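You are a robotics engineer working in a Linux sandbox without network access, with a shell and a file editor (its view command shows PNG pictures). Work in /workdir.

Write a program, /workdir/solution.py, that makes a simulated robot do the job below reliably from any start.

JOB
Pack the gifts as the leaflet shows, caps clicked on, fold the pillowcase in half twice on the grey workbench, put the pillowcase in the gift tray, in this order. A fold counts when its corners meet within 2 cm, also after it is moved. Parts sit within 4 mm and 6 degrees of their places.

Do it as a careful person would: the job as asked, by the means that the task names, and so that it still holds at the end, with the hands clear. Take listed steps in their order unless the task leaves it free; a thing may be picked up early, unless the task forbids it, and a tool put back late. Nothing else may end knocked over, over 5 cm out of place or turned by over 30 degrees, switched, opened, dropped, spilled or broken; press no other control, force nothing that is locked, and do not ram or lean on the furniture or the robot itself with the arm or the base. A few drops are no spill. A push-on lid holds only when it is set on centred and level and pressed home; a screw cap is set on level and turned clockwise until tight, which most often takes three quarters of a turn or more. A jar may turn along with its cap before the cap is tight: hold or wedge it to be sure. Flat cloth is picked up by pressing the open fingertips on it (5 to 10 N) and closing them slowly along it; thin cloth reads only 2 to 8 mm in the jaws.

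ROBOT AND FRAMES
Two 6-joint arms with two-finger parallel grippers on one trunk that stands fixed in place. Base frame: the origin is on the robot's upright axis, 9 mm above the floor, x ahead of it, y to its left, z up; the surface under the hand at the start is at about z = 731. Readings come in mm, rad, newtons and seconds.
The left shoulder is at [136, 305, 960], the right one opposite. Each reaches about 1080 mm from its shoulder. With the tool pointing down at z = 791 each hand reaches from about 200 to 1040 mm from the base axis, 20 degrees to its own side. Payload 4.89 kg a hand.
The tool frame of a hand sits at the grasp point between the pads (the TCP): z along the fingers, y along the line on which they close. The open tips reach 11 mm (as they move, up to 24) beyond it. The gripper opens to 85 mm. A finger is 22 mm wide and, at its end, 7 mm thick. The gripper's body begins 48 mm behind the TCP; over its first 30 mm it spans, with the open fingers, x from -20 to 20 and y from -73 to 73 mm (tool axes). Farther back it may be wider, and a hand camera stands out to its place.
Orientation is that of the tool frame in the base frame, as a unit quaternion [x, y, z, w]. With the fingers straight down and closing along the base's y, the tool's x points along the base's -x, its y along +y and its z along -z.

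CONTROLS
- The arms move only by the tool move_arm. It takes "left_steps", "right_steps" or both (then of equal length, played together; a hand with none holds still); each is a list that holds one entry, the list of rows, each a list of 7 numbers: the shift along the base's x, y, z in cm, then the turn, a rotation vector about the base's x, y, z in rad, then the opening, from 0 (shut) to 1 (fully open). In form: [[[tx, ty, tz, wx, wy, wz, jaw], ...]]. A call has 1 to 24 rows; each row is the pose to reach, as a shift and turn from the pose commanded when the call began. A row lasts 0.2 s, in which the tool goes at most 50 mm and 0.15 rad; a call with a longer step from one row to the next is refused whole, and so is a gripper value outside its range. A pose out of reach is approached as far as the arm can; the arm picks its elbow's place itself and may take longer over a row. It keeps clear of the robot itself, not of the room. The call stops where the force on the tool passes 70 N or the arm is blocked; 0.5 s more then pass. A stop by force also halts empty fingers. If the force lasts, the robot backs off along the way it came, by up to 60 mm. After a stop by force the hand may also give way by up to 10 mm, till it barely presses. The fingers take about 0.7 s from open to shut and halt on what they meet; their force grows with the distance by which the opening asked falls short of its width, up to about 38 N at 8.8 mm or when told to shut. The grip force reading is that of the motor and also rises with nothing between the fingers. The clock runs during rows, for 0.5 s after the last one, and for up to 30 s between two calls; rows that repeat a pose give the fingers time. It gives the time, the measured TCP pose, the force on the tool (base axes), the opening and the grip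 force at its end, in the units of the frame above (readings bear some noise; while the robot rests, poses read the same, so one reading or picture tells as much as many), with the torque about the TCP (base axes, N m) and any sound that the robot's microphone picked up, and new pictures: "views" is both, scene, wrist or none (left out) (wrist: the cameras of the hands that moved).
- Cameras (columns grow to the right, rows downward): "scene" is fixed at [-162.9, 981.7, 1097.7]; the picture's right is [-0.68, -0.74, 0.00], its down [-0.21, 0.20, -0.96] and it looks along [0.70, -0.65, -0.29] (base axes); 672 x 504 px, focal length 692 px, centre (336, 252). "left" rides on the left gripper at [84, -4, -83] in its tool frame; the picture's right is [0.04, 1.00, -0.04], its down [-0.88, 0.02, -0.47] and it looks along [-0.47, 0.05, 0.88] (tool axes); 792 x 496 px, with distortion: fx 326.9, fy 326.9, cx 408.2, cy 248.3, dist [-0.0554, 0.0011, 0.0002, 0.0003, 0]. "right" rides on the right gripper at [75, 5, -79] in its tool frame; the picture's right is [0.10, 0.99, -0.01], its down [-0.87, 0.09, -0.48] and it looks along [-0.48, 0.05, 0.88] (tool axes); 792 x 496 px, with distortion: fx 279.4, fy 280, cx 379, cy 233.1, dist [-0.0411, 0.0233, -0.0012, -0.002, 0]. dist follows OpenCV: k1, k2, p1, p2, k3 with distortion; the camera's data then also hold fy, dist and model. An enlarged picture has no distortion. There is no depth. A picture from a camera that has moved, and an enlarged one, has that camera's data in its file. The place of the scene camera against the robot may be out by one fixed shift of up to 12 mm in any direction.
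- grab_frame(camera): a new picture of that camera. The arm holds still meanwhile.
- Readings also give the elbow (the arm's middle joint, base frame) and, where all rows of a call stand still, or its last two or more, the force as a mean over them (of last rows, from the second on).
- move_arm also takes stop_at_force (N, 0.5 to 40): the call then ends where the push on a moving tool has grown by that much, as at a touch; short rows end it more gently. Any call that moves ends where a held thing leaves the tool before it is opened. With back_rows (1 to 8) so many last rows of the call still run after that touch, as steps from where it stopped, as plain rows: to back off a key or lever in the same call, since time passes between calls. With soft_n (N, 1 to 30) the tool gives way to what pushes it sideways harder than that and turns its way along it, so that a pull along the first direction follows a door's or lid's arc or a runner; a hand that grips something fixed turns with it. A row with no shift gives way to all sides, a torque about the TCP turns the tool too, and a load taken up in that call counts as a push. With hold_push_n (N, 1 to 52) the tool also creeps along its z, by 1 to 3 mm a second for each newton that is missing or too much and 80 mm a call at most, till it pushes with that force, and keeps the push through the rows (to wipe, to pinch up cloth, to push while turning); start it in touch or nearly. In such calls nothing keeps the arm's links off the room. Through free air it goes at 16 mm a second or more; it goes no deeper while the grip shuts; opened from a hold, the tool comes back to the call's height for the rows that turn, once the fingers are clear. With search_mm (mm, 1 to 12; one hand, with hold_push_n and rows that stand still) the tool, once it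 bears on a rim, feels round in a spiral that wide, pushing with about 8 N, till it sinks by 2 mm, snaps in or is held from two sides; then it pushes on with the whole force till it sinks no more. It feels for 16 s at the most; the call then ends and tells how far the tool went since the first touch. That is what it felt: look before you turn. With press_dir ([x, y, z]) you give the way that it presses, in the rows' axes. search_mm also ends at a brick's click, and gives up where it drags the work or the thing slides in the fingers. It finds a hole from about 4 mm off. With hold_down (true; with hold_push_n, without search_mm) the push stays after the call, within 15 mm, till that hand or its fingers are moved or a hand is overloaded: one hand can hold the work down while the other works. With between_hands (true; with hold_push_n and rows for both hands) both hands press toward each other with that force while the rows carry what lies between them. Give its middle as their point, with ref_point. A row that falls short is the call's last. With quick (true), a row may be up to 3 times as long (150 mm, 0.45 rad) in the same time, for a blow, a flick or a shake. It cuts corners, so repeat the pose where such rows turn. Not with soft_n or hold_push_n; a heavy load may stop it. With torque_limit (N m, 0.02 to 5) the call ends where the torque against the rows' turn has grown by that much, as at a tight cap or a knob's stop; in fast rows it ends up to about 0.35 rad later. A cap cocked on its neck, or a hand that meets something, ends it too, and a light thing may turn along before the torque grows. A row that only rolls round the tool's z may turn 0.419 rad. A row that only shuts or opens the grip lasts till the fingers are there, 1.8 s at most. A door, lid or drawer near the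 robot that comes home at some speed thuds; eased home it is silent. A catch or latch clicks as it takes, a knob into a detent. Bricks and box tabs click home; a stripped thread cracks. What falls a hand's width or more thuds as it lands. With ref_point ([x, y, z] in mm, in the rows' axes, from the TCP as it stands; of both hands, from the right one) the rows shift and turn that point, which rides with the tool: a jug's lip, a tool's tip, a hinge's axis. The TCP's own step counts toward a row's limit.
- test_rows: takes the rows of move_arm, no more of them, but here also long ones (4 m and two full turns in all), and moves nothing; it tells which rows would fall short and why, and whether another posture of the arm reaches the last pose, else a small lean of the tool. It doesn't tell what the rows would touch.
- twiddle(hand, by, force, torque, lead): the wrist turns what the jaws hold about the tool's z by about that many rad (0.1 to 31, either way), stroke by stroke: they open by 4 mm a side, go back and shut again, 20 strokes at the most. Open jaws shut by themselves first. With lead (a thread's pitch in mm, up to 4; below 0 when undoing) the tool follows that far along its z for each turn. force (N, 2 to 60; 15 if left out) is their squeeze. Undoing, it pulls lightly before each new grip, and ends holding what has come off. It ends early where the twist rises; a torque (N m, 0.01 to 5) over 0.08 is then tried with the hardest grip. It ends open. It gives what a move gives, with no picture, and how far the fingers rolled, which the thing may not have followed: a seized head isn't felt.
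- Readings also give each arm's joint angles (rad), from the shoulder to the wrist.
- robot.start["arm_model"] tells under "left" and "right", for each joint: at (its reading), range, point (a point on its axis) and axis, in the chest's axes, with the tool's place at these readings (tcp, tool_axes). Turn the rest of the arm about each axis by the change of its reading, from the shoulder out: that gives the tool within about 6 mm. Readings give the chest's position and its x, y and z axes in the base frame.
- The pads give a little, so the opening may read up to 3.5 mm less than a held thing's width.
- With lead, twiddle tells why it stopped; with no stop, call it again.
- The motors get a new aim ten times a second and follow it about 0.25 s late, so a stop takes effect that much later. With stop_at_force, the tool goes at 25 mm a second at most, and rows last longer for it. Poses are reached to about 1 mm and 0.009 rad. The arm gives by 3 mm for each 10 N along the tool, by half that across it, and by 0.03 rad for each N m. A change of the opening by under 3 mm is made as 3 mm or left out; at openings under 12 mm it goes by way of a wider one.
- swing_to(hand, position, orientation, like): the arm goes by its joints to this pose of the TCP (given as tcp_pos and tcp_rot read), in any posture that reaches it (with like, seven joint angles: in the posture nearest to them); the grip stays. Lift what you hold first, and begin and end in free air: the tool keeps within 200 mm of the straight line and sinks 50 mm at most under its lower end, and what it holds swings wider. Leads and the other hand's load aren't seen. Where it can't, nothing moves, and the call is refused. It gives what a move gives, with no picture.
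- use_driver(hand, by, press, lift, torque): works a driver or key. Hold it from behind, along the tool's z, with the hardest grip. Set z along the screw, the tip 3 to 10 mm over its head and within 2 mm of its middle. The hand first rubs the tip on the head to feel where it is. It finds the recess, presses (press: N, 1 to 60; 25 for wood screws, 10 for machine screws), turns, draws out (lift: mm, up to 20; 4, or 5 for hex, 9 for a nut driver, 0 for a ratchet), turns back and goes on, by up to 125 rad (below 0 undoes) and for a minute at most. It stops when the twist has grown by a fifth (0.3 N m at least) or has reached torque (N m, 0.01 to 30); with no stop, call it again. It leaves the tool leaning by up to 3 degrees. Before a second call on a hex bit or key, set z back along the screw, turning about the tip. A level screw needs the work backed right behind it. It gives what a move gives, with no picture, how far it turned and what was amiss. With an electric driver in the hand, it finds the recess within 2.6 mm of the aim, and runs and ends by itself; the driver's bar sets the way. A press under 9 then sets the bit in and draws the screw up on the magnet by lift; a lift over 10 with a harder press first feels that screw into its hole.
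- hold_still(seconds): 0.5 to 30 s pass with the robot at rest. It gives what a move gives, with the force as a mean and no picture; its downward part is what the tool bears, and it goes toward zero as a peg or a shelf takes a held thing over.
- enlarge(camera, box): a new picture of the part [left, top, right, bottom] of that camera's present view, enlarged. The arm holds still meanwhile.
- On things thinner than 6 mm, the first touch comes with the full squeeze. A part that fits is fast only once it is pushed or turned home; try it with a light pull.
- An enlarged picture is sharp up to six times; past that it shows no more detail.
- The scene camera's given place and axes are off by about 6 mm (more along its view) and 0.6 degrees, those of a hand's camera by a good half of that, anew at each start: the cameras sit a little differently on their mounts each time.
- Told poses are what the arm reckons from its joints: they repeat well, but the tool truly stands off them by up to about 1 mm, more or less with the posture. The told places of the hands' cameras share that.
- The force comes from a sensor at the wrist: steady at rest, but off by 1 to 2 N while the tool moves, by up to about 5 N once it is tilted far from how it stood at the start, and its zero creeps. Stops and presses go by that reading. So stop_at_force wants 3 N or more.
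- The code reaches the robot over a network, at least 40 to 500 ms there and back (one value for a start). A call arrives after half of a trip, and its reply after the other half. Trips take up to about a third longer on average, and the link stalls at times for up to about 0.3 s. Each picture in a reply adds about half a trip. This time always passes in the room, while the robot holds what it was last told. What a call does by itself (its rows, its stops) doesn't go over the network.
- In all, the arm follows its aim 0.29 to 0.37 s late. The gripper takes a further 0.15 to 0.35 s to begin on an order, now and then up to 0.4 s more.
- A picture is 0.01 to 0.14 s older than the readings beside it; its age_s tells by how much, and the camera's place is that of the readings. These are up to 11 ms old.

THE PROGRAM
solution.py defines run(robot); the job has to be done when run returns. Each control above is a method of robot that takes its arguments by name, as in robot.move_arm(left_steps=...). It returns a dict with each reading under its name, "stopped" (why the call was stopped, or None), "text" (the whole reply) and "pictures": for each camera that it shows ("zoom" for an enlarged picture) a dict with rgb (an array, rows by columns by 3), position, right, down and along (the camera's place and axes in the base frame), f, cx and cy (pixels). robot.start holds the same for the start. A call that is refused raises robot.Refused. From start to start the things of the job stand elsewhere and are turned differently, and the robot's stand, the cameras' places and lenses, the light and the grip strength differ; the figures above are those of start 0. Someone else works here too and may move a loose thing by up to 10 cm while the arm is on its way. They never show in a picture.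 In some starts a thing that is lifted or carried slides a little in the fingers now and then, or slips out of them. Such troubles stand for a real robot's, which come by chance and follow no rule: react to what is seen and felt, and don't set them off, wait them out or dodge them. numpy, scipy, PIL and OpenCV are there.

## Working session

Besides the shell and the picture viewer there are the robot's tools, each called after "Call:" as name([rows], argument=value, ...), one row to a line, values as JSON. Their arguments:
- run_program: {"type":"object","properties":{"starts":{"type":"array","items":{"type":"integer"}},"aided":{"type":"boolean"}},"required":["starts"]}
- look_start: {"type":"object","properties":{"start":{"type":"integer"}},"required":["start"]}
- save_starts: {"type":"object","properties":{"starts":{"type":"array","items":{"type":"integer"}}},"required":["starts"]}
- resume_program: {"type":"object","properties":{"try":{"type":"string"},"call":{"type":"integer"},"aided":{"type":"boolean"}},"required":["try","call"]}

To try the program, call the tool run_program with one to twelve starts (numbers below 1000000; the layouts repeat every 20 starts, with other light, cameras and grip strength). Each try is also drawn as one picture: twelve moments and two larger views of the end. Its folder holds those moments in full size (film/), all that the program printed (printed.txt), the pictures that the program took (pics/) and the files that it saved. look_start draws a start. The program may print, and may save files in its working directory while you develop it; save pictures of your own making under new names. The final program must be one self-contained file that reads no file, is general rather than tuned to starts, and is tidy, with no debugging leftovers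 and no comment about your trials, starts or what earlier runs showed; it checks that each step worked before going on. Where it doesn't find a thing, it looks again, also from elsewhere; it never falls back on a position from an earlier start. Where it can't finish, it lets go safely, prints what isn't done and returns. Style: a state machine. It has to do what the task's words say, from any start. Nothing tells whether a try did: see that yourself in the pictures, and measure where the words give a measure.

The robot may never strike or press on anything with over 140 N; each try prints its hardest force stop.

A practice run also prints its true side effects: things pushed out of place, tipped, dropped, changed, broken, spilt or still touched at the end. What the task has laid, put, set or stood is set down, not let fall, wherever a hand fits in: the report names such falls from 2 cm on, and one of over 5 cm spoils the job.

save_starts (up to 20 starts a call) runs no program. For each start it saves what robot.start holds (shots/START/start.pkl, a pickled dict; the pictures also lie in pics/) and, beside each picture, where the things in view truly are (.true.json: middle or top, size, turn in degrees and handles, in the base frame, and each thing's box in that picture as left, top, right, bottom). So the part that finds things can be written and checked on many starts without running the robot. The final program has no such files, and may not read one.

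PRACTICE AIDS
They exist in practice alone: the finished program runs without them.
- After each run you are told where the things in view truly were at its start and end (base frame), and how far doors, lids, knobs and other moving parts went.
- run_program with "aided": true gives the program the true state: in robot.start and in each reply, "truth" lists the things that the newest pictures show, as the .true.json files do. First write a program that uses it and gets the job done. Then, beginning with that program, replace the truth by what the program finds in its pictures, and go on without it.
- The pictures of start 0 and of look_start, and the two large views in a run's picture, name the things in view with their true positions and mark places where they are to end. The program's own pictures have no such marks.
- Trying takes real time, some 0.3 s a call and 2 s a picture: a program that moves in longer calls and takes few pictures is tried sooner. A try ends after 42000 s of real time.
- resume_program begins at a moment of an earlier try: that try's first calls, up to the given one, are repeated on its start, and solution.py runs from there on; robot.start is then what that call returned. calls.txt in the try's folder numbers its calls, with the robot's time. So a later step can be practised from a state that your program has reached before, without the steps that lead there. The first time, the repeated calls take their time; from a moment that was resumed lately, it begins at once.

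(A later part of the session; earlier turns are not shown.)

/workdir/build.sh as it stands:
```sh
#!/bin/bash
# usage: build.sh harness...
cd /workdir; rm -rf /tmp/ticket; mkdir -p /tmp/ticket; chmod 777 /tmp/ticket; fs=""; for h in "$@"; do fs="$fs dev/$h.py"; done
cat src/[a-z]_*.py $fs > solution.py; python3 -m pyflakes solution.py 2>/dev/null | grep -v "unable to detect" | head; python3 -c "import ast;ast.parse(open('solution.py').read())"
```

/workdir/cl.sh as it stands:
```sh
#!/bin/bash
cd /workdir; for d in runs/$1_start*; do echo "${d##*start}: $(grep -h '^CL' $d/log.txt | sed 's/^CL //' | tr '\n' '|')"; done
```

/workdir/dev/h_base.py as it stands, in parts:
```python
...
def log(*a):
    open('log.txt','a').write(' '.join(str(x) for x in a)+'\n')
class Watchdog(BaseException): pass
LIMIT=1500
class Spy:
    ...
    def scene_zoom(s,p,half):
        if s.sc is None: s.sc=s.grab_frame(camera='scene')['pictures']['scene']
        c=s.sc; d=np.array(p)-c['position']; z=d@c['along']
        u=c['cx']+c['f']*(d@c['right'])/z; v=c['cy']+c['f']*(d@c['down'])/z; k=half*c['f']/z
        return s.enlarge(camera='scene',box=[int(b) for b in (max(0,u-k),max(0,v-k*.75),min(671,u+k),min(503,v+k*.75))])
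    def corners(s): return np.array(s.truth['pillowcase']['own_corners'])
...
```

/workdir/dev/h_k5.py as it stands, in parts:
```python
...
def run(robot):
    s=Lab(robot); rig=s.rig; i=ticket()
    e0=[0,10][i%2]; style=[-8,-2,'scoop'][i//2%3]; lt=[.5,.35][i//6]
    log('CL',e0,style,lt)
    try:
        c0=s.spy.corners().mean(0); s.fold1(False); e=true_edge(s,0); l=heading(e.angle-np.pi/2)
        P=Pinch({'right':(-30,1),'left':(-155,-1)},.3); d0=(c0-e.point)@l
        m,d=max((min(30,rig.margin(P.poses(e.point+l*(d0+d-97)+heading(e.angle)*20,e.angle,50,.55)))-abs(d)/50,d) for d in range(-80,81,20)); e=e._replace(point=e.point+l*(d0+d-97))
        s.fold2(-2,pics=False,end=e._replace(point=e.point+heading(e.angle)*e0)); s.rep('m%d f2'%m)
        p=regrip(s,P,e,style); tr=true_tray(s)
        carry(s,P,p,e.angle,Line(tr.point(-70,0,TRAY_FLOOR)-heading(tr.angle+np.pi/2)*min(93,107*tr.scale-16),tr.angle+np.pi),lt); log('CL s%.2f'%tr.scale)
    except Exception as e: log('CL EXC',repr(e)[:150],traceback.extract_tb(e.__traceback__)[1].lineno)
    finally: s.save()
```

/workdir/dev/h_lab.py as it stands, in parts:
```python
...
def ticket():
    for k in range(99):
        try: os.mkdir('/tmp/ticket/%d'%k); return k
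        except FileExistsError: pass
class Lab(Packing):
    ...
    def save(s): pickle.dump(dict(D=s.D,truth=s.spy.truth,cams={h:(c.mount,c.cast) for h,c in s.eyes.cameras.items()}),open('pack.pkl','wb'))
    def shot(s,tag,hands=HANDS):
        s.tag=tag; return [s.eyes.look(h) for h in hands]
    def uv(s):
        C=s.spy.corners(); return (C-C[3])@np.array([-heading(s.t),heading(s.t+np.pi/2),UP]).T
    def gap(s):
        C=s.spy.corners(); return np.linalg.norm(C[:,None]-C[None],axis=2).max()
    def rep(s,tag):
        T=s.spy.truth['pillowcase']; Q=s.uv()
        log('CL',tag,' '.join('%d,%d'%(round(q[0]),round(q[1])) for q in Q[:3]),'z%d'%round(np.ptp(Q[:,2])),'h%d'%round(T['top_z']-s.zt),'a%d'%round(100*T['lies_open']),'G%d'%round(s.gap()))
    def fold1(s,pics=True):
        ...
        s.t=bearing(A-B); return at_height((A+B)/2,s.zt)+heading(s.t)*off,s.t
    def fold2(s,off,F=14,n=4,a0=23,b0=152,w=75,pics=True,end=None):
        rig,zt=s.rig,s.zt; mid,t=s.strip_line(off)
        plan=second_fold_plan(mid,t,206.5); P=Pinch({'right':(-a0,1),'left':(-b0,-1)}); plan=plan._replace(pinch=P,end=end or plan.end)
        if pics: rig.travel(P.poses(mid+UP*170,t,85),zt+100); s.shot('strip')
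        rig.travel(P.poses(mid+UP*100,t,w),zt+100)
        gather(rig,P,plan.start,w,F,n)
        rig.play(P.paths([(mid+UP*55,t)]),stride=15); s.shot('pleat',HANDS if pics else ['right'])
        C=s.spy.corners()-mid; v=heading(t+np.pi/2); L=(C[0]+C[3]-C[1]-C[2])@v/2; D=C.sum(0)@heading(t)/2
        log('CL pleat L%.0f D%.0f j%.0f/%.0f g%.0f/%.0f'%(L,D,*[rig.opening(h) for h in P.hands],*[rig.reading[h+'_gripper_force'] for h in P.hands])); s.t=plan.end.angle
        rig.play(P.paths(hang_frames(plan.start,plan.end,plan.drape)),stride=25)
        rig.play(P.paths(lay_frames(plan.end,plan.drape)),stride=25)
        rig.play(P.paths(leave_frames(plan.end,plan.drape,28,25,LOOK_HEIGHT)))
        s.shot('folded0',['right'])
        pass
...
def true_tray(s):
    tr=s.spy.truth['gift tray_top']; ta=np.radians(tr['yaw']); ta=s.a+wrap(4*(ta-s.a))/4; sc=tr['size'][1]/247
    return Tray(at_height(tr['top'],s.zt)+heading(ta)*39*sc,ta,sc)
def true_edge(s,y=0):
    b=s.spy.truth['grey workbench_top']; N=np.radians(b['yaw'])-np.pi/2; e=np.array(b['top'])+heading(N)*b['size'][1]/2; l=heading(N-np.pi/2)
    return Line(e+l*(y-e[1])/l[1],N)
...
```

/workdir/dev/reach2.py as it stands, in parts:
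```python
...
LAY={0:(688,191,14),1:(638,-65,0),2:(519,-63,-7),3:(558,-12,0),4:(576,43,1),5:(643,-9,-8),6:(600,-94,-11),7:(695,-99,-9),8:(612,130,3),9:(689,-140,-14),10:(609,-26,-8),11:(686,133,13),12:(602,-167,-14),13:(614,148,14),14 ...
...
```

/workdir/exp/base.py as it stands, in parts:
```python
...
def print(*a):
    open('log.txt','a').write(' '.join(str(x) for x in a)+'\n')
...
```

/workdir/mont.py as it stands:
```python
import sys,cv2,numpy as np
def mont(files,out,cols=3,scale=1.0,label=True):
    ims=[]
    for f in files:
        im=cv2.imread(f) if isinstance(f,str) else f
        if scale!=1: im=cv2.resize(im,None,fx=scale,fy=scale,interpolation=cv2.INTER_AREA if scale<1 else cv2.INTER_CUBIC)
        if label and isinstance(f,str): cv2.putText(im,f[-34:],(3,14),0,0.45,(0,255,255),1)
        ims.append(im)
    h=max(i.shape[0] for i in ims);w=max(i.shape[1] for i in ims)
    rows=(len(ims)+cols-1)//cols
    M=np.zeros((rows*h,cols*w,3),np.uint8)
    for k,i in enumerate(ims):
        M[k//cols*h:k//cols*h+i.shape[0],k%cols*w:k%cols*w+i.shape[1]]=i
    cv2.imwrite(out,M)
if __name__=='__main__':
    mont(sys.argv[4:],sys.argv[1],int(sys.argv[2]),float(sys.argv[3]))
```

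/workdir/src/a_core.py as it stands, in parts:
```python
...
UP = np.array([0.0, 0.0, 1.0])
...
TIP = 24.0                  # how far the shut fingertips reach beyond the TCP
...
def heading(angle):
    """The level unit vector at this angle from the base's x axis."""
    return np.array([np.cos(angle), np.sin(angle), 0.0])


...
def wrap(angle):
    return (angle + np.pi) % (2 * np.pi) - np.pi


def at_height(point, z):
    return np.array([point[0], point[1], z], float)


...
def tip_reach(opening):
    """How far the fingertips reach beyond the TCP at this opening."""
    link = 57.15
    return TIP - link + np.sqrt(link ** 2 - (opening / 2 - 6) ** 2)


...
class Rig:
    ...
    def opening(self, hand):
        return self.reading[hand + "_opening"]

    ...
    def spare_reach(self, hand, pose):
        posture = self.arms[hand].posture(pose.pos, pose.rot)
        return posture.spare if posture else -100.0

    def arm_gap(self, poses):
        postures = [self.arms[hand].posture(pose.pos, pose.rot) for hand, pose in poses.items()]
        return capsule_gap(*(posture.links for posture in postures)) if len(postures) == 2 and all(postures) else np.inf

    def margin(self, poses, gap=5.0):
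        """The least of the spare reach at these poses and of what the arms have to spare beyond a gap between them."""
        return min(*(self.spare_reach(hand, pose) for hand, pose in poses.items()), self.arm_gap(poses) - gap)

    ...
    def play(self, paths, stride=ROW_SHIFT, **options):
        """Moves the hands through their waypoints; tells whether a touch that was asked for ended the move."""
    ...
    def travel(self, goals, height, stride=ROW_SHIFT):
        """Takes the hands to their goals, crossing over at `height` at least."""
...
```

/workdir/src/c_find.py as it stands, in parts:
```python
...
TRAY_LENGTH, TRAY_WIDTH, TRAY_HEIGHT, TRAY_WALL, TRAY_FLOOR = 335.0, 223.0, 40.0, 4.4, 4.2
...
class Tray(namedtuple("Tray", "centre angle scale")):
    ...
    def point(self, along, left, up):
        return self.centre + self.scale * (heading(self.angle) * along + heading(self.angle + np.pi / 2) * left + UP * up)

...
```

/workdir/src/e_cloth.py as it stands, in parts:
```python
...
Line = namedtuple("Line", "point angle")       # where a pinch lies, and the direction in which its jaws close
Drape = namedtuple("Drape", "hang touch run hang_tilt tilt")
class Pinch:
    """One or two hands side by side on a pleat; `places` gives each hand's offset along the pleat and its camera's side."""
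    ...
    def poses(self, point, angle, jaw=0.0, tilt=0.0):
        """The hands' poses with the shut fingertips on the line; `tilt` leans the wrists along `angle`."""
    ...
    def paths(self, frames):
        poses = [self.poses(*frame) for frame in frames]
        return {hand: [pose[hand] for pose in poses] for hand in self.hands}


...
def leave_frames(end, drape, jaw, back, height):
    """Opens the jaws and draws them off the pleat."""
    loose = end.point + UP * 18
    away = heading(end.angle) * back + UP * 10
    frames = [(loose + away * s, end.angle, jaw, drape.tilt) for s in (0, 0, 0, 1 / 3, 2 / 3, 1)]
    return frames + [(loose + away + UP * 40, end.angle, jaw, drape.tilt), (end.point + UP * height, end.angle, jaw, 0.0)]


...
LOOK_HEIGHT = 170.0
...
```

```bash
cd /workdir && cat > dev/reach3.py <<'EOF'
from reach2 import *
print([np.round(a.offsets) for a in rig.arms.values()])
zt=740
for name,P in (('Rnear',Pinch({'right':(-23,1),'left':(-152,-1)})),):
  for sgn in (1,-1):
    print(name,'lay toward','left' if sgn>0 else 'right')
    for k,(x,y,yaw) in LAY.items():
        a=np.radians(yaw); c=np.array([x,y,zt]); out=[]
        for d in range(-150,151,50):
            p=c-heading(a)*(221+25)+heading(a+np.pi/2)*d; ang=a+np.pi/2
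            fr=[(p+UP*13,ang,0,.5*sgn),(p+UP*150-heading(ang)*sgn*190,ang,0,.5*sgn),(p+UP*70+heading(ang)*sgn*25,ang,0,.5*sgn)]
            out.append('%4d/%4d'%(min(rig.spare_reach(h,q) for f in fr for h,q in P.poses(*f).items()),min(99,min(rig.arm_gap(P.poses(*f)) for f in fr))))
        print('%2d'%k,*out)
EOF
cd dev && python3 reach3.py
```

```text
[array([-138.,   -7., -134.]), array([138.,   7., 134.])]
Rnear lay toward left
 0  125/ -36   98/ -43   68/ -51   36/ -56    1/ -57 -100/ -41 -100/ -57
 1   60/ -22  101/ -29  124/ -36   99/ -43   71/ -50   40/ -56    7/ -57
 2 -100/ -25   34/ -33   75/ -41   75/ -49   41/ -56    3/ -57 -100/ -38
 3   60/ -22   91/ -30  116/ -38   85/ -47   50/ -54   11/ -57 -100/ -36
 4  108/ -30  115/ -38   85/ -47   51/ -54   13/ -57 -100/ -36 -100/ -58
 5   92/ -45   66/ -51   38/ -56    9/ -57 -100/ -43 -100/ -57   16/ -60
 6   45/ -37   80/ -44   72/ -50   44/ -55   14/ -57 -100/ -41 -100/ -48
 7   34/ -40   69/ -46   66/ -51   41/ -56   15/ -57 -100/ -57 -100/ -50
 8   99/ -43   68/ -51   34/ -56 -100/ -57 -100/ -41    7/ -59   11/ -63
 9   22/ -44   56/ -50   51/ -54   27/ -57    2/ -57 -100/ -48 -100/ -53
10   90/ -40   83/ -47   55/ -53   24/ -57 -100/ -57 -100/ -45    4/ -59
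11  132/ -28  125/ -36   98/ -43   68/ -51   34/ -56 -100/ -57 -100/ -41
12   15/ -34   45/ -41   80/ -47   59/ -53   32/ -57    4/ -57 -100/ -45
13  160/ -25  133/ -33  102/ -42   66/ -51   27/ -57 -100/ -57 -100/ -58
14  141/ -31  116/ -38   88/ -46   57/ -53   23/ -57 -100/ -57 -100/ -44
15   81/ -48   53/ -54   23/ -57 -100/ -57 -100/ -46    7/ -59   31/ -62
16   89/ -46   62/ -52   32/ -57    1/ -57 -100/ -44 -100/ -58   28/ -61
17  158/ -24  136/ -32  107/ -41   74/ -50   37/ -56 -100/ -57 -100/ -38
18   65/ -22   98/ -30  112/ -39   79/ -48   41/ -56    0/ -57 -100/ -37
19  126/ -26  129/ -34   98/ -43   63/ -52   24/ -57 -100/ -57 -100/ -58
Rnear lay toward right
 0   92/ -23  134/ -30  120/ -37   92/ -45   62/ -52   29/ -57 -100/ -39
 1 -100/ -12   28/ -17   70/ -23  111/ -30  119/ -37   93/ -45   65/ -51
 2 -100/ -13 -100/ -19    3/ -26   42/ -34   84/ -43   69/ -51   34/ -56
 3   17/ -10   38/ -16   66/ -23   98/ -31  110/ -40   78/ -48   42/ -55
 4   59/ -17   85/ -24  115/ -32  110/ -40   78/ -48   43/ -55    5/ -57
 5   68/ -33  102/ -40   87/ -46   61/ -52   33/ -56    3/ -57 -100/ -48
 6 -100/ -25   21/ -31   52/ -38   87/ -45   66/ -51   38/ -56    8/ -57
 7 -100/ -29    7/ -35   44/ -41   79/ -47   61/ -52   36/ -56   10/ -57
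 8  141/ -29  121/ -37   93/ -45   62/ -52   27/ -57 -100/ -38 -100/ -46
 9 -100/ -34 -100/ -40   33/ -45   66/ -51   46/ -55   22/ -57 -100/ -46
10   35/ -28   64/ -35   97/ -42   77/ -49   49/ -54   18/ -57 -100/ -43
11   57/ -16  100/ -22  142/ -29  120/ -37   92/ -45   61/ -52   28/ -57
12 -100/ -24 -100/ -30   20/ -36   52/ -42   79/ -48   54/ -54   27/ -57
13  113/ -12  157/ -18  155/ -26  127/ -35   95/ -44   59/ -53   19/ -57
14   68/ -18  110/ -25  136/ -32  110/ -40   82/ -48   51/ -54   16/ -57
15   89/ -35  102/ -42   76/ -49   47/ -55   16/ -57 -100/ -43 -100/ -50
16   35/ -33   69/ -40   84/ -47   56/ -53   26/ -57 -100/ -42 -100/ -48
17   91/ -12  135/ -18  157/ -26  130/ -34  100/ -43   67/ -51   29/ -57
18   18/ -10   41/ -16   71/ -24  104/ -32  106/ -41   71/ -50   33/ -56
19   83/ -13  105/ -20  132/ -28  123/ -36   91/ -45   56/ -53   16/ -57
```

```bash
cd /workdir && cat > dev/h_k6.py <<'EOF'
def tolerant(rig,P,frames,**kw):
    try: rig.play(P.paths(frames),**kw)
    except Slipped: log('CL sl'); rig.play(P.paths(frames[-1:]*2))
def regrip(s,P,e,style,tilt=.55,w=50):
    rig,zt,N=s.rig,s.zt,e.angle; out=heading(N)
    c=out*np.cos(tilt)-UP*np.sin(tilt); k=-out*np.sin(tilt)-UP*np.cos(tilt)
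    o=e.point; p=o+out*(-8 if style=='scoop' else style)+UP*(7+10*P.splay)
    def fr(q,j,tl=tilt,sd=1): return (q+sd*c*j/2+k*(TIP-tip_reach(j)),N,j,tl)
    rig.travel(P.poses(*fr(p+UP*100,w+20,.3)),zt+130)
    if style=='scoop':
        rig.play(P.paths([fr(p+UP*60,w+20,.4),fr(p+UP*28,w+20,.5)]),stride=20)
        q=o+out*5+UP*5
        rig.play(P.paths([fr(q+out*25-UP*20,80,sd=-1),fr(q-UP*15,80,sd=-1),fr(q,70,sd=-1)]),stride=6,stop_at_force=8)
        tolerant(rig,P,[fr(q,j,sd=-1) for j in np.linspace(70,8,11)[1:]]+[(fr(q,8,sd=-1)[0],N,0,tilt)]*3); p=q
    else:
        rig.play(P.paths([fr(p+UP*60-out*10,w+20,.4),fr(p+UP*24-out*8,w+20,.5)]),stride=20)
        rig.play(P.paths([fr(p,w)]),stride=5,stop_at_force=10)
        tolerant(rig,P,[fr(p,j) for j in np.linspace(w,13,9)[1:]]+[(fr(p,10)[0]+UP*3,N,0,tilt)]+[(fr(p,8)[0]+UP*6,N,0,tilt)]*3); p=p+out*4
    s.shot('grip',['right']); s.rep('j%.0f/%.0f'%tuple(rig.opening(h) for h in P.hands))
    return at_height(p,zt)
def carry(s,P,p,N,E,tilt=.5,H=185,run=95,tag='tray'):
    rig=s.rig; out=heading(N); o=heading(E.angle)
    beg=E.point-o*run+UP*H; top=p+UP*H-out*90; tn=wrap(E.angle-N)
    rig.play(P.paths([(p+UP*50-out*15,N,0,.5),(p+UP*100-out*50,N,0,.5)]+[(top+(beg-top)*k,N+tn*k,0,.5) for k in np.linspace(0,1,5)]),stride=25); s.t+=tn
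    low=E.point+UP*15; beg=at_height(beg,E.point[2]+135)
    fr=[(beg+(low-beg)*k,E.angle,0,.5+(tilt-.5)*k) for k in np.linspace(0,1,16)]
    rig.play(P.paths(fr[:13]),stride=25); rig.play(P.paths(fr[13:]),stride=8,stop_at_force=10)
    rig.play(P.paths(leave_frames(E,Drape(0,0,0,tilt,tilt),28,10 if tag=='tray' else 25,170)))
    s.shot(tag,['right']); s.rep(tag)
def run(robot):
    s=Lab(robot); rig=s.rig; i=ticket()
    e0,style,ends=[(10,-8,0),(10,'scoop',0),(4,-14,0),(-92,-6,1),(-85,'scoop',1),(16,'scoop',0)][i%6]
    log('CL',e0,style,ends)
    try:
        c0=s.spy.corners().mean(0); s.fold1(False); e=true_edge(s,0); l=heading(e.angle-np.pi/2)
        P=Pinch({'right':(-25,1),'left':(-165,-1)},.2); d0=(c0-e.point)@l
        m,d=max((min(30,rig.margin(P.poses(e.point+l*(d0+d-97)+heading(e.angle)*20,e.angle,50,.55)))-abs(d)/50,d) for d in range(-80,81,20)); e=e._replace(point=e.point+l*(d0+d-97))
        s.fold2(-2,pics=False,end=e._replace(point=e.point+heading(e.angle)*e0),drape=Drape(150,150,-160,-.5,-.5) if ends else None)
        if ends: s.flip=-1
        s.rep('m%d f2'%m)
        for k in range(2):
            p=regrip(s,P,e,style); carry(s,P,p,e.angle,Line(p,e.angle),.35,150,165,'re')
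        p=regrip(s,P,e,style); tr=true_tray(s)
        carry(s,P,p,e.angle,Line(tr.point(-163,0,TRAY_FLOOR)+heading(tr.angle)*52-heading(tr.angle+np.pi/2)*min(97,107*tr.scale-10),tr.angle+np.pi),.35,185,247*tr.scale-75); log('CL s%.2f'%tr.scale)
        s.spy.scene_zoom(tr.point(-40,0,0),170)
    except Exception as e: log('CL EXC',repr(e)[:150],traceback.extract_tb(e.__traceback__)[1].lineno)
    finally: s.save()
EOF
python3 - <<'EOF'
p='dev/h_lab.py'; t=open(p).read()
t=t.replace("pics=True,end=None):","pics=True,end=None,drape=None):").replace("end=end or plan.end)","end=end or plan.end,drape=drape or plan.drape)")
t=t.replace("leave_frames(plan.end,plan.drape,28,25,LOOK_HEIGHT)","leave_frames(plan.end,plan.drape,28,25*np.sign(plan.drape.run),LOOK_HEIGHT)")
t=t.replace("np.array([-heading(s.t),heading(s.t+np.pi/2),UP]).T\n    def gap","np.array([-heading(s.t)*getattr(s,'flip',1),heading(s.t+np.pi/2),UP]).T\n    def gap")
open(p,'w').write(t)
EOF
sed -i 's/^LIMIT=1500/LIMIT=3000/' dev/h_base.py; ./build.sh h_base h_lab h_k6
```

```text
(no output)
```

Call:
run_program(starts=[0,1,3,4,5,8,11,13,14,15,17,19], aided=true)

```text
start 0: the program ran to its end; ended at 134 s after 51 calls; force stops 0; side effects: none; picture: runs/039_start0/film.png
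truly, at the start (base frame, mm): pillow mist bottle middle [692.0, 629.0, 791.0], turned -49.0 degrees; sleep balm jar middle [500.0, 507.0, 761.0], turned 4.0 degrees; lavender oil bottle middle [606.0, 560.0, 779.0], turned 139.0 degrees; white spray cap middle [718.0, 522.0, 753.0], turned -111.0 degrees; balm lid middle [599.0, 443.0, 747.0], turned 126.0 degrees; pillowcase middle [688.0, 191.0, 731.0], its own corners [[452.0, 298.0, 732.0], [520.0, 4.0, 732.0], [914.0, 90.0, 733.0], [846.0, 383.0, 732.0]], 100% lying open; grey workbench top [865.0, 203.0, 731.0], turned -76.0 degrees; gift tray top [715.0, -178.0, 735.0], turned -76.0 degrees; small gift board middle [616.0, 522.0, 735.0], turned -65.0 degrees
truly, at the end (base frame, mm): pillow mist bottle middle [692.0, 629.0, 791.0], turned -49.0 degrees; sleep balm jar middle [500.0, 507.0, 761.0], turned 4.0 degrees; lavender oil bottle middle [606.0, 560.0, 779.0], turned 139.0 degrees; white spray cap middle [718.0, 522.0, 753.0], turned -111.0 degrees; balm lid middle [599.0, 443.0, 747.0], turned 126.0 degrees; pillowcase middle [681.0, -176.0, 745.0], its own corners [[689.0, -282.0, 739.0], [779.0, -198.0, 736.0], [784.0, -145.0, 736.0], [686.0, -280.0, 742.0]], 26% lying open; grey workbench top [865.0, 203.0, 731.0], turned -76.0 degrees; gift tray top [715.0, -178.0, 735.0], turned -76.0 degrees; gift tray middle [753.0, -169.0, 751.0], turned -76.0 degrees

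start 1: the program ran to its end; ended at 116 s after 45 calls; force stops 0; side effects: gt case on the floor; picture: runs/039_start1/film.png
truly, at the start (base frame, mm): pillow mist bottle middle [639.0, 324.0, 788.0], turned 152.0 degrees; sleep balm jar middle [489.0, 311.0, 761.0], turned -63.0 degrees; lavender oil bottle middle [625.0, 209.0, 777.0], turned -41.0 degrees; white spray cap middle [753.0, 229.0, 753.0], turned 15.0 degrees; balm lid middle [709.0, 295.0, 747.0], turned -1.0 degrees; pillowcase middle [638.0, -65.0, 732.0], its own corners [[434.0, 94.0, 732.0], [431.0, -208.0, 732.0], [833.0, -218.0, 733.0], [837.0, 84.0, 732.0]], 100% lying open; grey workbench top [812.0, -96.0, 731.0], turned -90.0 degrees; gift tray top [579.0, -430.0, 735.0], turned -90.0 degrees; small gift board middle [622.0, 269.0, 735.0], turned -110.0 degrees; gift tray middle [616.0, -430.0, 750.0], turned -90.0 degrees; gift set leaflet middle [1009.0, -68.0, 858.0], turned -85.0 degrees
truly, at the end (base frame, mm): pillow mist bottle middle [639.0, 324.0, 788.0], turned 152.0 degrees; sleep balm jar middle [489.0, 311.0, 761.0], turned -63.0 degrees; lavender oil bottle middle [625.0, 209.0, 777.0], turned -41.0 degrees; white spray cap middle [753.0, 229.0, 753.0], turned 15.0 degrees; balm lid middle [709.0, 295.0, 747.0], turned -1.0 degrees; pillowcase middle [385.0, -20.0, 4.0], its own corners [[286.0, 54.0, -8.0], [419.0, -140.0, -4.0], [445.0, -137.0, 8.0], [338.0, -87.0, -5.0]], 21% lying open; grey workbench top [812.0, -96.0, 731.0], turned -90.0 degrees; small gift board middle [622.0, 269.0, 735.0], turned -110.0 degrees; gift tray middle [616.0, -430.0, 750.0], turned -90.0 degrees

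start 3: the program ran to its end; ended at 155 s after 51 calls; force stops 0; side effects: gt case is still touched; picture: runs/039_start3/film.png
truly, at the start (base frame, mm): pillow mist bottle middle [657.0, 317.0, 798.0], turned -26.0 degrees; sleep balm jar middle [437.0, 303.0, 767.0], turned 163.0 degrees; lavender oil bottle middle [507.0, 359.0, 786.0], turned -45.0 degrees; white spray cap middle [639.0, 359.0, 758.0], turned -110.0 degrees; balm lid middle [490.0, 230.0, 752.0], turned 162.0 degrees; pillowcase middle [558.0, -12.0, 737.0], its own corners [[353.0, 146.0, 737.0], [351.0, -156.0, 737.0], [754.0, -163.0, 738.0], [756.0, 138.0, 737.0]], 100% lying open; grey workbench top [732.0, -41.0, 736.0], turned -90.0 degrees; gift tray top [497.0, -377.0, 740.0], turned -90.0 degrees; small gift board middle [562.0, 317.0, 740.0], turned -63.0 degrees; gift tray middle [539.0, -377.0, 757.0], turned -90.0 degrees
truly, at the end (base frame, mm): pillow mist bottle middle [657.0, 317.0, 798.0], turned -26.0 degrees; sleep balm jar middle [437.0, 303.0, 767.0], turned 163.0 degrees; lavender oil bottle middle [507.0, 359.0, 786.0], turned -45.0 degrees; white spray cap middle [639.0, 359.0, 758.0], turned -110.0 degrees; balm lid middle [490.0, 230.0, 752.0], turned 162.0 degrees; pillowcase middle [467.0, -387.0, 750.0], its own corners [[457.0, -464.0, 741.0], [444.0, -453.0, 741.0], [388.0, -465.0, 741.0], [564.0, -435.0, 742.0]], 31% lying open; grey workbench top [732.0, -41.0, 736.0], turned -90.0 degrees; gift tray top [497.0, -377.0, 740.0], turned -90.0 degrees; gift tray middle [539.0, -377.0, 757.0], turned -90.0 degrees

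start 4: the program ran to its end; ended at 136 s after 56 calls; force stops 0; side effects: none; picture: runs/039_start4/film.png
truly, at the start (base frame, mm): pillow mist bottle middle [480.0, 418.0, 795.0], turned -55.0 degrees; sleep balm jar middle [420.0, 324.0, 759.0], turned -165.0 degrees; lavender oil bottle middle [671.0, 408.0, 784.0], turned -78.0 degrees; white spray cap middle [567.0, 419.0, 759.0], turned 160.0 degrees; balm lid middle [593.0, 349.0, 754.0], turned -82.0 degrees; pillowcase middle [576.0, 43.0, 738.0], its own corners [[369.0, 198.0, 739.0], [372.0, -104.0, 739.0], [774.0, -105.0, 740.0], [772.0, 196.0, 739.0]], 100% lying open; grey workbench top [751.0, 16.0, 738.0], turned -89.0 degrees; gift tray top [525.0, -323.0, 742.0], turned -89.0 degrees; gift tray middle [562.0, -323.0, 757.0], turned -89.0 degrees; small gift board middle [555.0, 390.0, 742.0], turned -106.0 degrees; gift set leaflet middle [945.0, 4.0, 875.0], turned -80.0 degrees
truly, at the end (base frame, mm): pillow mist bottle middle [480.0, 418.0, 795.0], turned -55.0 degrees; sleep balm jar middle [420.0, 324.0, 759.0], turned -165.0 degrees; lavender oil bottle middle [671.0, 408.0, 784.0], turned -78.0 degrees; white spray cap middle [567.0, 419.0, 759.0], turned 160.0 degrees; balm lid middle [593.0, 349.0, 754.0], turned -82.0 degrees; pillowcase middle [494.0, -316.0, 750.0], its own corners [[559.0, -409.0, 745.0], [555.0, -410.0, 744.0], [598.0, -395.0, 742.0], [537.0, -419.0, 746.0]], 26% lying open; grey workbench top [751.0, 16.0, 738.0], turned -89.0 degrees; gift tray top [523.0, -320.0, 742.0], turned -90.0 degrees; gift tray middle [560.0, -320.0, 757.0], turned -90.0 degrees

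start 5: the program ran to its end; ended at 148 s after 51 calls; force stops 0; side effects: none; picture: runs/039_start5/film.png
truly, at the start (base frame, mm): pillow mist bottle middle [761.0, 227.0, 813.0], turned 27.0 degrees; sleep balm jar middle [575.0, 310.0, 781.0], turned -104.0 degrees; lavender oil bottle middle [538.0, 277.0, 800.0], turned -2.0 degrees; white spray cap middle [668.0, 425.0, 762.0], turned -10.0 degrees; balm lid middle [750.0, 346.0, 765.0], turned -46.0 degrees; pillowcase middle [643.0, -9.0, 749.0], its own corners [[462.0, 176.0, 749.0], [418.0, -122.0, 749.0], [815.0, -187.0, 751.0], [860.0, 111.0, 749.0]], 100% lying open; grey workbench top [811.0, -63.0, 748.0], turned -98.0 degrees; gift tray top [529.0, -362.0, 753.0], turned -98.0 degrees; small gift board middle [652.0, 311.0, 752.0], turned -101.0 degrees; gift tray middle [572.0, -368.0, 770.0], turned -98.0 degrees
truly, at the end (base frame, mm): pillow mist bottle middle [761.0, 227.0, 813.0], turned 27.0 degrees; sleep balm jar middle [575.0, 310.0, 781.0], turned -104.0 degrees; lavender oil bottle middle [538.0, 277.0, 800.0], turned -2.0 degrees; white spray cap middle [668.0, 425.0, 762.0], turned -10.0 degrees; balm lid middle [750.0, 346.0, 765.0], turned -46.0 degrees; pillowcase middle [542.0, -355.0, 758.0], its own corners [[493.0, -365.0, 753.0], [424.0, -430.0, 753.0], [418.0, -445.0, 761.0], [505.0, -356.0, 753.0]], 34% lying open; grey workbench top [811.0, -63.0, 748.0], turned -98.0 degrees; gift tray top [529.0, -362.0, 753.0], turned -98.0 degrees; gift tray middle [572.0, -368.0, 770.0], turned -98.0 degrees

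start 8: the program ran to its end; ended at 122 s after 51 calls; force stops 0; side effects: none; picture: runs/039_start8/film.png
truly, at the start (base frame, mm): pillow mist bottle middle [598.0, 461.0, 810.0], turned 132.0 degrees; sleep balm jar middle [416.0, 514.0, 777.0], turned -55.0 degrees; lavender oil bottle middle [451.0, 429.0, 798.0], turned -88.0 degrees; white spray cap middle [553.0, 418.0, 772.0], turned -125.0 degrees; balm lid middle [656.0, 378.0, 766.0], turned 75.0 degrees; pillowcase middle [612.0, 130.0, 750.0], its own corners [[399.0, 278.0, 750.0], [412.0, -23.0, 750.0], [815.0, -11.0, 752.0], [802.0, 290.0, 750.0]], 100% lying open; grey workbench top [787.0, 110.0, 750.0], turned -87.0 degrees; gift tray top [570.0, -237.0, 753.0], turned -87.0 degrees; small gift board middle [560.0, 448.0, 754.0], turned -95.0 degrees; gift tray middle [610.0, -235.0, 769.0], turned -87.0 degrees
truly, at the end (base frame, mm): pillow mist bottle middle [598.0, 461.0, 810.0], turned 132.0 degrees; sleep balm jar middle [416.0, 514.0, 777.0], turned -55.0 degrees; lavender oil bottle middle [451.0, 429.0, 798.0], turned -88.0 degrees; white spray cap middle [553.0, 418.0, 772.0], turned -125.0 degrees; balm lid middle [656.0, 378.0, 766.0], turned 75.0 degrees; pillowcase middle [519.0, -244.0, 761.0], its own corners [[581.0, -340.0, 757.0], [564.0, -345.0, 756.0], [581.0, -344.0, 754.0], [569.0, -336.0, 760.0]], 24% lying open; grey workbench top [787.0, 110.0, 750.0], turned -87.0 degrees; gift tray top [570.0, -237.0, 753.0], turned -87.0 degrees; gift tray middle [610.0, -235.0, 769.0], turned -87.0 degrees

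start 11: the program ran to its end; ended at 129 s after 51 calls; force stops 0; side effects: none; picture: runs/039_start11/film.png
truly, at the start (base frame, mm): pillow mist bottle middle [687.0, 474.0, 788.0], turned 19.0 degrees; sleep balm jar middle [471.0, 454.0, 760.0], turned -93.0 degrees; lavender oil bottle middle [604.0, 486.0, 777.0], turned 39.0 degrees; white spray cap middle [451.0, 379.0, 752.0], turned -112.0 degrees; balm lid middle [565.0, 427.0, 747.0], turned -178.0 degrees; pillowcase middle [686.0, 133.0, 731.0], its own corners [[451.0, 242.0, 731.0], [515.0, -52.0, 731.0], [910.0, 28.0, 733.0], [846.0, 323.0, 731.0]], 100% lying open; grey workbench top [862.0, 142.0, 731.0], turned -77.0 degrees; gift tray top [709.0, -236.0, 734.0], turned -77.0 degrees; small gift board middle [577.0, 457.0, 735.0], turned -77.0 degrees; gift tray middle [746.0, -228.0, 749.0], turned -77.0 degrees
truly, at the end (base frame, mm): pillow mist bottle middle [687.0, 474.0, 788.0], turned 19.0 degrees; sleep balm jar middle [471.0, 454.0, 760.0], turned -93.0 degrees; lavender oil bottle middle [604.0, 486.0, 777.0], turned 39.0 degrees; white spray cap middle [451.0, 379.0, 752.0], turned -112.0 degrees; balm lid middle [565.0, 427.0, 747.0], turned -178.0 degrees; pillowcase middle [664.0, -246.0, 743.0], its own corners [[754.0, -320.0, 738.0], [740.0, -330.0, 737.0], [740.0, -333.0, 735.0], [743.0, -329.0, 741.0]], 24% lying open; grey workbench top [862.0, 142.0, 731.0], turned -77.0 degrees; gift tray top [709.0, -236.0, 734.0], turned -77.0 degrees; gift tray middle [746.0, -228.0, 749.0], turned -77.0 degrees

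start 13: the program ran to its end; ended at 143 s after 51 calls; force stops 0; side effects: none; picture: runs/039_start13/film.png
truly, at the start (base frame, mm): pillow mist bottle middle [616.0, 467.0, 796.0], turned 94.0 degrees; sleep balm jar middle [378.0, 436.0, 765.0], turned -8.0 degrees; lavender oil bottle middle [450.0, 527.0, 784.0], turned -128.0 degrees; white spray cap middle [457.0, 462.0, 756.0], turned -153.0 degrees; balm lid middle [496.0, 393.0, 746.0], turned -2.0 degrees; pillowcase middle [614.0, 148.0, 734.0], its own corners [[378.0, 253.0, 734.0], [448.0, -41.0, 734.0], [841.0, 48.0, 735.0], [771.0, 341.0, 734.0]], 100% lying open; grey workbench top [791.0, 161.0, 733.0], turned -76.0 degrees; gift tray top [641.0, -221.0, 737.0], turned -76.0 degrees; small gift board middle [493.0, 489.0, 737.0], turned -68.0 degrees; gift tray middle [682.0, -211.0, 754.0], turned -76.0 degrees
truly, at the end (base frame, mm): pillow mist bottle middle [616.0, 467.0, 796.0], turned 94.0 degrees; sleep balm jar middle [378.0, 436.0, 765.0], turned -8.0 degrees; lavender oil bottle middle [450.0, 527.0, 784.0], turned -128.0 degrees; white spray cap middle [457.0, 462.0, 756.0], turned -153.0 degrees; balm lid middle [496.0, 393.0, 746.0], turned -2.0 degrees; pillowcase middle [579.0, -228.0, 745.0], its own corners [[645.0, -306.0, 740.0], [624.0, -325.0, 738.0], [718.0, -284.0, 738.0], [631.0, -309.0, 744.0]], 30% lying open; grey workbench top [791.0, 161.0, 733.0], turned -76.0 degrees; gift tray top [641.0, -221.0, 737.0], turned -76.0 degrees; gift tray middle [682.0, -211.0, 754.0], turned -76.0 degrees

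start 14: the program ran to its end; ended at 126 s after 51 calls; force stops 0; side effects: none; picture: runs/039_start14/film.png
truly, at the start (base frame, mm): pillow mist bottle middle [717.0, 475.0, 809.0], turned 6.0 degrees; sleep balm jar middle [439.0, 389.0, 776.0], turned 74.0 degrees; lavender oil bottle middle [626.0, 459.0, 797.0], turned 33.0 degrees; white spray cap middle [514.0, 507.0, 772.0], turned -22.0 degrees; balm lid middle [444.0, 532.0, 766.0], turned -106.0 degrees; pillowcase middle [692.0, 160.0, 750.0], its own corners [[456.0, 266.0, 750.0], [524.0, -27.0, 750.0], [917.0, 59.0, 752.0], [849.0, 353.0, 750.0]], 100% lying open; grey workbench top [868.0, 172.0, 750.0], turned -76.0 degrees; gift tray top [720.0, -208.0, 753.0], turned -76.0 degrees; small gift board middle [574.0, 502.0, 754.0], turned -77.0 degrees; gift tray middle [758.0, -199.0, 769.0], turned -76.0 degrees
truly, at the end (base frame, mm): pillow mist bottle middle [717.0, 475.0, 809.0], turned 6.0 degrees; sleep balm jar middle [439.0, 389.0, 776.0], turned 74.0 degrees; lavender oil bottle middle [626.0, 459.0, 797.0], turned 33.0 degrees; white spray cap middle [514.0, 507.0, 772.0], turned -22.0 degrees; balm lid middle [444.0, 532.0, 766.0], turned -106.0 degrees; pillowcase middle [726.0, -215.0, 761.0], its own corners [[656.0, -305.0, 754.0], [650.0, -322.0, 760.0], [654.0, -329.0, 761.0], [711.0, -252.0, 754.0]], 31% lying open; grey workbench top [868.0, 172.0, 750.0], turned -76.0 degrees; gift tray top [720.0, -208.0, 753.0], turned -76.0 degrees; gift tray middle [758.0, -199.0, 769.0], turned -76.0 degrees

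start 15: the program ran to its end; ended at 122 s after 51 calls; force stops 0; side effects: none; picture: runs/039_start15/film.png
truly, at the start (base frame, mm): pillow mist bottle middle [499.0, 318.0, 779.0], turned 36.0 degrees; sleep balm jar middle [786.0, 440.0, 751.0], turned -68.0 degrees; lavender oil bottle middle [582.0, 460.0, 776.0], turned -146.0 degrees; white spray cap middle [630.0, 378.0, 752.0], turned -155.0 degrees; balm lid middle [707.0, 410.0, 746.0], turned 17.0 degrees; pillowcase middle [627.0, 47.0, 731.0], its own corners [[441.0, 227.0, 731.0], [406.0, -73.0, 731.0], [805.0, -124.0, 733.0], [840.0, 175.0, 731.0]], 100% lying open; grey workbench top [797.0, -1.0, 731.0], turned -96.0 degrees; gift tray top [531.0, -309.0, 734.0], turned -96.0 degrees; small gift board middle [637.0, 389.0, 735.0], turned -109.0 degrees; gift tray middle [567.0, -313.0, 749.0], turned -96.0 degrees
truly, at the end (base frame, mm): pillow mist bottle middle [499.0, 318.0, 779.0], turned 36.0 degrees; sleep balm jar middle [786.0, 440.0, 751.0], turned -68.0 degrees; lavender oil bottle middle [582.0, 460.0, 776.0], turned -146.0 degrees; white spray cap middle [630.0, 378.0, 752.0], turned -155.0 degrees; balm lid middle [707.0, 410.0, 746.0], turned 17.0 degrees; pillowcase middle [502.0, -297.0, 741.0], its own corners [[564.0, -395.0, 740.0], [561.0, -402.0, 736.0], [593.0, -390.0, 735.0], [530.0, -404.0, 735.0]], 28% lying open; grey workbench top [797.0, -1.0, 731.0], turned -96.0 degrees; gift tray top [529.0, -303.0, 734.0], turned -97.0 degrees; gift tray middle [565.0, -308.0, 749.0], turned -97.0 degrees

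start 17: the program ran to its end; ended at 137 s after 51 calls; force stops 0; side effects: none; picture: runs/039_start17/film.png
truly, at the start (base frame, mm): pillow mist bottle middle [664.0, 523.0, 754.0], turned 122.0 degrees; sleep balm jar middle [415.0, 399.0, 766.0], turned 150.0 degrees; lavender oil bottle middle [636.0, 381.0, 776.0], turned 119.0 degrees; white spray cap middle [501.0, 461.0, 758.0], turned 21.0 degrees; balm lid middle [451.0, 310.0, 751.0], turned -104.0 degrees; pillowcase middle [603.0, 79.0, 735.0], its own corners [[378.0, 207.0, 736.0], [419.0, -92.0, 736.0], [818.0, -43.0, 737.0], [778.0, 256.0, 736.0]], 100% lying open; grey workbench top [780.0, 75.0, 735.0], turned -82.0 degrees; gift tray top [594.0, -291.0, 739.0], turned -82.0 degrees; small gift board middle [494.0, 405.0, 739.0], turned -60.0 degrees; gift tray middle [635.0, -285.0, 755.0], turned -82.0 degrees; gift set leaflet middle [1017.0, -106.0, 862.0], turned -73.0 degrees
truly, at the end (base frame, mm): pillow mist bottle middle [664.0, 523.0, 754.0], turned 122.0 degrees; sleep balm jar middle [415.0, 399.0, 766.0], turned 150.0 degrees; lavender oil bottle middle [636.0, 381.0, 776.0], turned 119.0 degrees; white spray cap middle [501.0, 461.0, 758.0], turned 21.0 degrees; balm lid middle [451.0, 310.0, 751.0], turned -104.0 degrees; pillowcase middle [567.0, -282.0, 748.0], its own corners [[512.0, -393.0, 740.0], [510.0, -399.0, 746.0], [519.0, -406.0, 749.0], [559.0, -279.0, 740.0]], 27% lying open; grey workbench top [780.0, 75.0, 735.0], turned -82.0 degrees; gift tray top [594.0, -291.0, 739.0], turned -82.0 degrees; gift tray middle [635.0, -285.0, 755.0], turned -82.0 degrees

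start 19: the program ran to its end; ended at 152 s after 51 calls; force stops 0; side effects: none; picture: runs/039_start19/film.png
truly, at the start (base frame, mm): pillow mist bottle middle [602.0, 481.0, 747.0], turned 3.0 degrees; sleep balm jar middle [379.0, 308.0, 755.0], turned 33.0 degrees; lavender oil bottle middle [539.0, 437.0, 768.0], turned 25.0 degrees; white spray cap middle [417.0, 389.0, 751.0], turned -164.0 degrees; balm lid middle [474.0, 436.0, 742.0], turned -97.0 degrees; pillowcase middle [576.0, 67.0, 731.0], its own corners [[359.0, 207.0, 731.0], [382.0, -94.0, 731.0], [784.0, -67.0, 732.0], [761.0, 233.0, 731.0]], 100% lying open; grey workbench top [753.0, 52.0, 730.0], turned -85.0 degrees; gift tray top [550.0, -302.0, 734.0], turned -85.0 degrees; small gift board middle [530.0, 344.0, 734.0], turned -90.0 degrees; gift tray middle [587.0, -299.0, 749.0], turned -85.0 degrees
truly, at the end (base frame, mm): pillow mist bottle middle [602.0, 481.0, 747.0], turned 3.0 degrees; sleep balm jar middle [379.0, 308.0, 755.0], turned 33.0 degrees; lavender oil bottle middle [539.0, 437.0, 768.0], turned 25.0 degrees; white spray cap middle [417.0, 389.0, 751.0], turned -164.0 degrees; balm lid middle [474.0, 436.0, 742.0], turned -97.0 degrees; pillowcase middle [541.0, -277.0, 747.0], its own corners [[630.0, -265.0, 735.0], [551.0, -200.0, 775.0], [656.0, -303.0, 735.0], [542.0, -369.0, 739.0]], 27% lying open; grey workbench top [753.0, 52.0, 730.0], turned -85.0 degrees; gift tray top [550.0, -302.0, 734.0], turned -85.0 degrees; gift tray middle [587.0, -299.0, 749.0], turned -85.0 degrees
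```

```bash
cd /workdir && ./cl.sh 039 | sed 's/|pleat[^|]*//' | sort -k2
```

```text
3: -85 scoop 1|m30 f2 12,5 13,8 12,12 z7 h23 a26 G17|j8/10 -3,4 1,7 5,10 z10 h30 a22 G14|re -2,0 3,2 7,8 z19 h37 a22 G19|j9/3 14,3 16,5 14,13 z2 h34 a21 G19|re 30,-10 38,3 50,6 z49 h39 a20 G70|j7/7 54,-4 53,3 49,14 z10 h39 a20 G55|tray 107,29 120,19 176,30 z1 h40 a31 G179|s1.06|
17: -85 scoop 1|m30 f2 14,0 16,4 15,11 z6 h39 a26 G19|j3/3 4,-4 4,0 4,9 z16 h37 a25 G19|re 18,-3 20,3 15,11 z11 h35 a27 G21|j4/4 9,-2 9,3 8,11 z17 h34 a23 G22|re 19,-2 22,4 17,12 z7 h34 a26 G22|j7/8 12,-1 12,5 11,14 z15 h34 a24 G22|tray 62,106 65,112 57,120 z9 h45 a27 G133|s1.03|
14: -92 -6 1|m30 f2 14,1 13,13 9,18 z6 h26 a27 G21|j13/4 -1,-7 3,12 0,18 z21 h38 a25 G28|re 45,-14 49,2 46,8 z4 h23 a27 G49|j4/1 26,-24 34,-4 32,-2 z38 h38 a26 G49|re 43,-25 51,-9 49,-1 z4 h22 a27 G52|j4/4 27,-19 32,-11 26,-2 z33 h34 a25 G45|tray 66,38 76,53 74,61 z7 h39 a31 G96|s0.98|
5: -92 -6 1|m30 f2 14,3 14,3 10,16 z6 h27 a26 G19|j14/3 -4,2 7,4 6,15 z24 h35 a24 G29|re 82,-40 88,-34 87,-23 z3 h29 a29 G94|j12/1 66,-40 71,-34 73,-23 z24 h28 a28 G81|re 81,-46 84,-36 82,-25 z5 h32 a29 G94|j11/4 68,-43 65,-40 75,-28 z27 h32 a27 G84|tray 11,11 70,85 74,100 z8 h39 a34 G125|s1.09|
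11: 10 -8 0|m30 f2 14,-3 5,3 1,7 z6 h37 a27 G17|j10/5 15,-2 5,5 3,9 z7 h42 a21 G16|re 14,-3 2,3 4,4 z7 h32 a23 G15|j8/5 14,-3 1,2 3,5 z7 h47 a20 G15|re 14,-5 0,0 0,5 z6 h32 a24 G18|j10/5 14,-5 0,1 -1,6 z7 h47 a21 G19|tray 13,-6 -3,0 -4,3 z6 h42 a24 G19|s0.95|
4: 10 -8 0|miss|m29 f2 13,-2 5,4 0,9 z6 h30 a26 G17|j8/4 17,-1 9,5 6,11 z6 h38 a22 G17|re 22,-7 10,2 16,5 z5 h34 a24 G23|j5/4 23,-8 13,0 21,3 z4 h42 a22 G24|re 22,-8 13,0 22,3 z4 h29 a25 G23|j7/6 22,-9 17,-4 30,0 z4 h40 a21 G30|tray 22,-10 18,-9 61,-23 z4 h39 a26 G66|s0.94|
13: 10 scoop 0|m29 f2 13,14 5,20 1,27 z6 h34 a26 G28|j5/5 16,9 4,17 20,20 z5 h46 a24 G29|re 16,7 1,17 33,12 z5 h26 a27 G36|j9/11 16,4 -6,14 51,9 z5 h42 a25 G57|re 15,2 -7,16 56,5 z22 h35 a27 G65|j8/11 14,0 -7,16 71,2 z18 h48 a25 G79|tray 14,0 -11,14 90,-3 z6 h45 a30 G103|s1.07|
1: 10 scoop 0|m29 f2 17,12 9,26 2,32 z5 h22 a26 G32|j4/4 13,10 14,19 29,21 z6 h34 a23 G36|re 16,8 61,-21 65,-30 z7 h27 a25 G72|j5/7 17,6 65,-18 69,-28 z7 h45 a22 G75|re -52,-141 81,53 107,51 z17 h-691 a21 G250|j1/0 -52,-141 81,53 107,50 z16 h-691 a21 G249|EXC Slipped('what was held slipped out of the fingers') 1740|
0: 16 scoop 0|m29 f2 11,0 5,8 -1,14 z5 h14 a25 G19|j4/4 9,1 14,10 13,14 z5 h32 a24 G20|re 8,3 34,-15 27,-9 z7 h34 a26 G37|j5/10 5,5 39,-13 32,-6 z8 h40 a24 G42|re 7,4 67,-31 63,-20 z2 h23 a28 G74|j9/4 6,4 79,-30 73,-20 z6 h30 a27 G84|tray 2,3 110,-57 128,-107 z6 h42 a26 G167|s1.00|
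19: 16 scoop 0|m29 f2 12,-1 11,4 4,9 z6 h23 a24 G13|j9/8 17,0 33,1 28,6 z5 h31 a23 G33|re 16,0 39,-10 36,-3 z4 h20 a28 G40|j5/5 18,0 44,-8 41,-2 z5 h40 a25 G45|re 17,-2 45,-10 43,3 z5 h14 a27 G46|j10/4 17,7 49,0 48,13 z10 h28 a25 G50|tray 97,-96 24,-168 119,-56 z40 h49 a27 G173|s0.94|
8: 4 -14 0|m28 f2 12,1 5,4 -4,11 z6 h39 a26 G19|j9/4 12,1 5,4 2,11 z6 h48 a21 G15|re 11,1 1,3 13,5 z6 h28 a25 G15|j8/4 11,2 -1,5 11,9 z6 h51 a22 G15|re 16,0 -1,5 12,11 z6 h21 a25 G18|j8/4 18,0 2,5 16,10 z6 h44 a20 G19|tray 12,5 -5,9 12,9 z6 h37 a24 G18|s1.00|
15: 4 -14 0|m29 f2 14,-4 6,-2 1,3 z7 h34 a27 G15|j7/4 21,-8 5,-1 4,6 z7 h46 a23 G23|re 25,-12 10,-2 9,6 z6 h41 a25 G28|j9/4 32,-9 24,-1 27,6 z6 h48 a24 G34|re 30,-12 24,-4 26,3 z5 h36 a28 G32|j4/3 35,-15 32,-7 37,0 z6 h45 a25 G38|tray 33,-13 31,-5 61,-21 z5 h42 a28 G65|s0.93|
```

```bash
cd /workdir && ls runs/039_start13/pics/*.png && python3 mont.py v/a.jpg 4 0.62 $(for s in 13 1 0 8; do ls runs/039_start$s/pics/*right.png | sed -n 3,6p; done)
```

```text
runs/039_start13/pics/000_left.png
runs/039_start13/pics/000_right.png
runs/039_start13/pics/000_scene.png
runs/039_start13/pics/013_right.png
runs/039_start13/pics/021_right.png
runs/039_start13/pics/027_right.png
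runs/039_start13/pics/033_right.png
runs/039_start13/pics/040_right.png
runs/039_start13/pics/048_right.png
runs/039_start13/pics/054_right.png
runs/039_start13/pics/061_right.png
runs/039_start13/pics/069_right.png
runs/039_start13/pics/070_zoom.png
```

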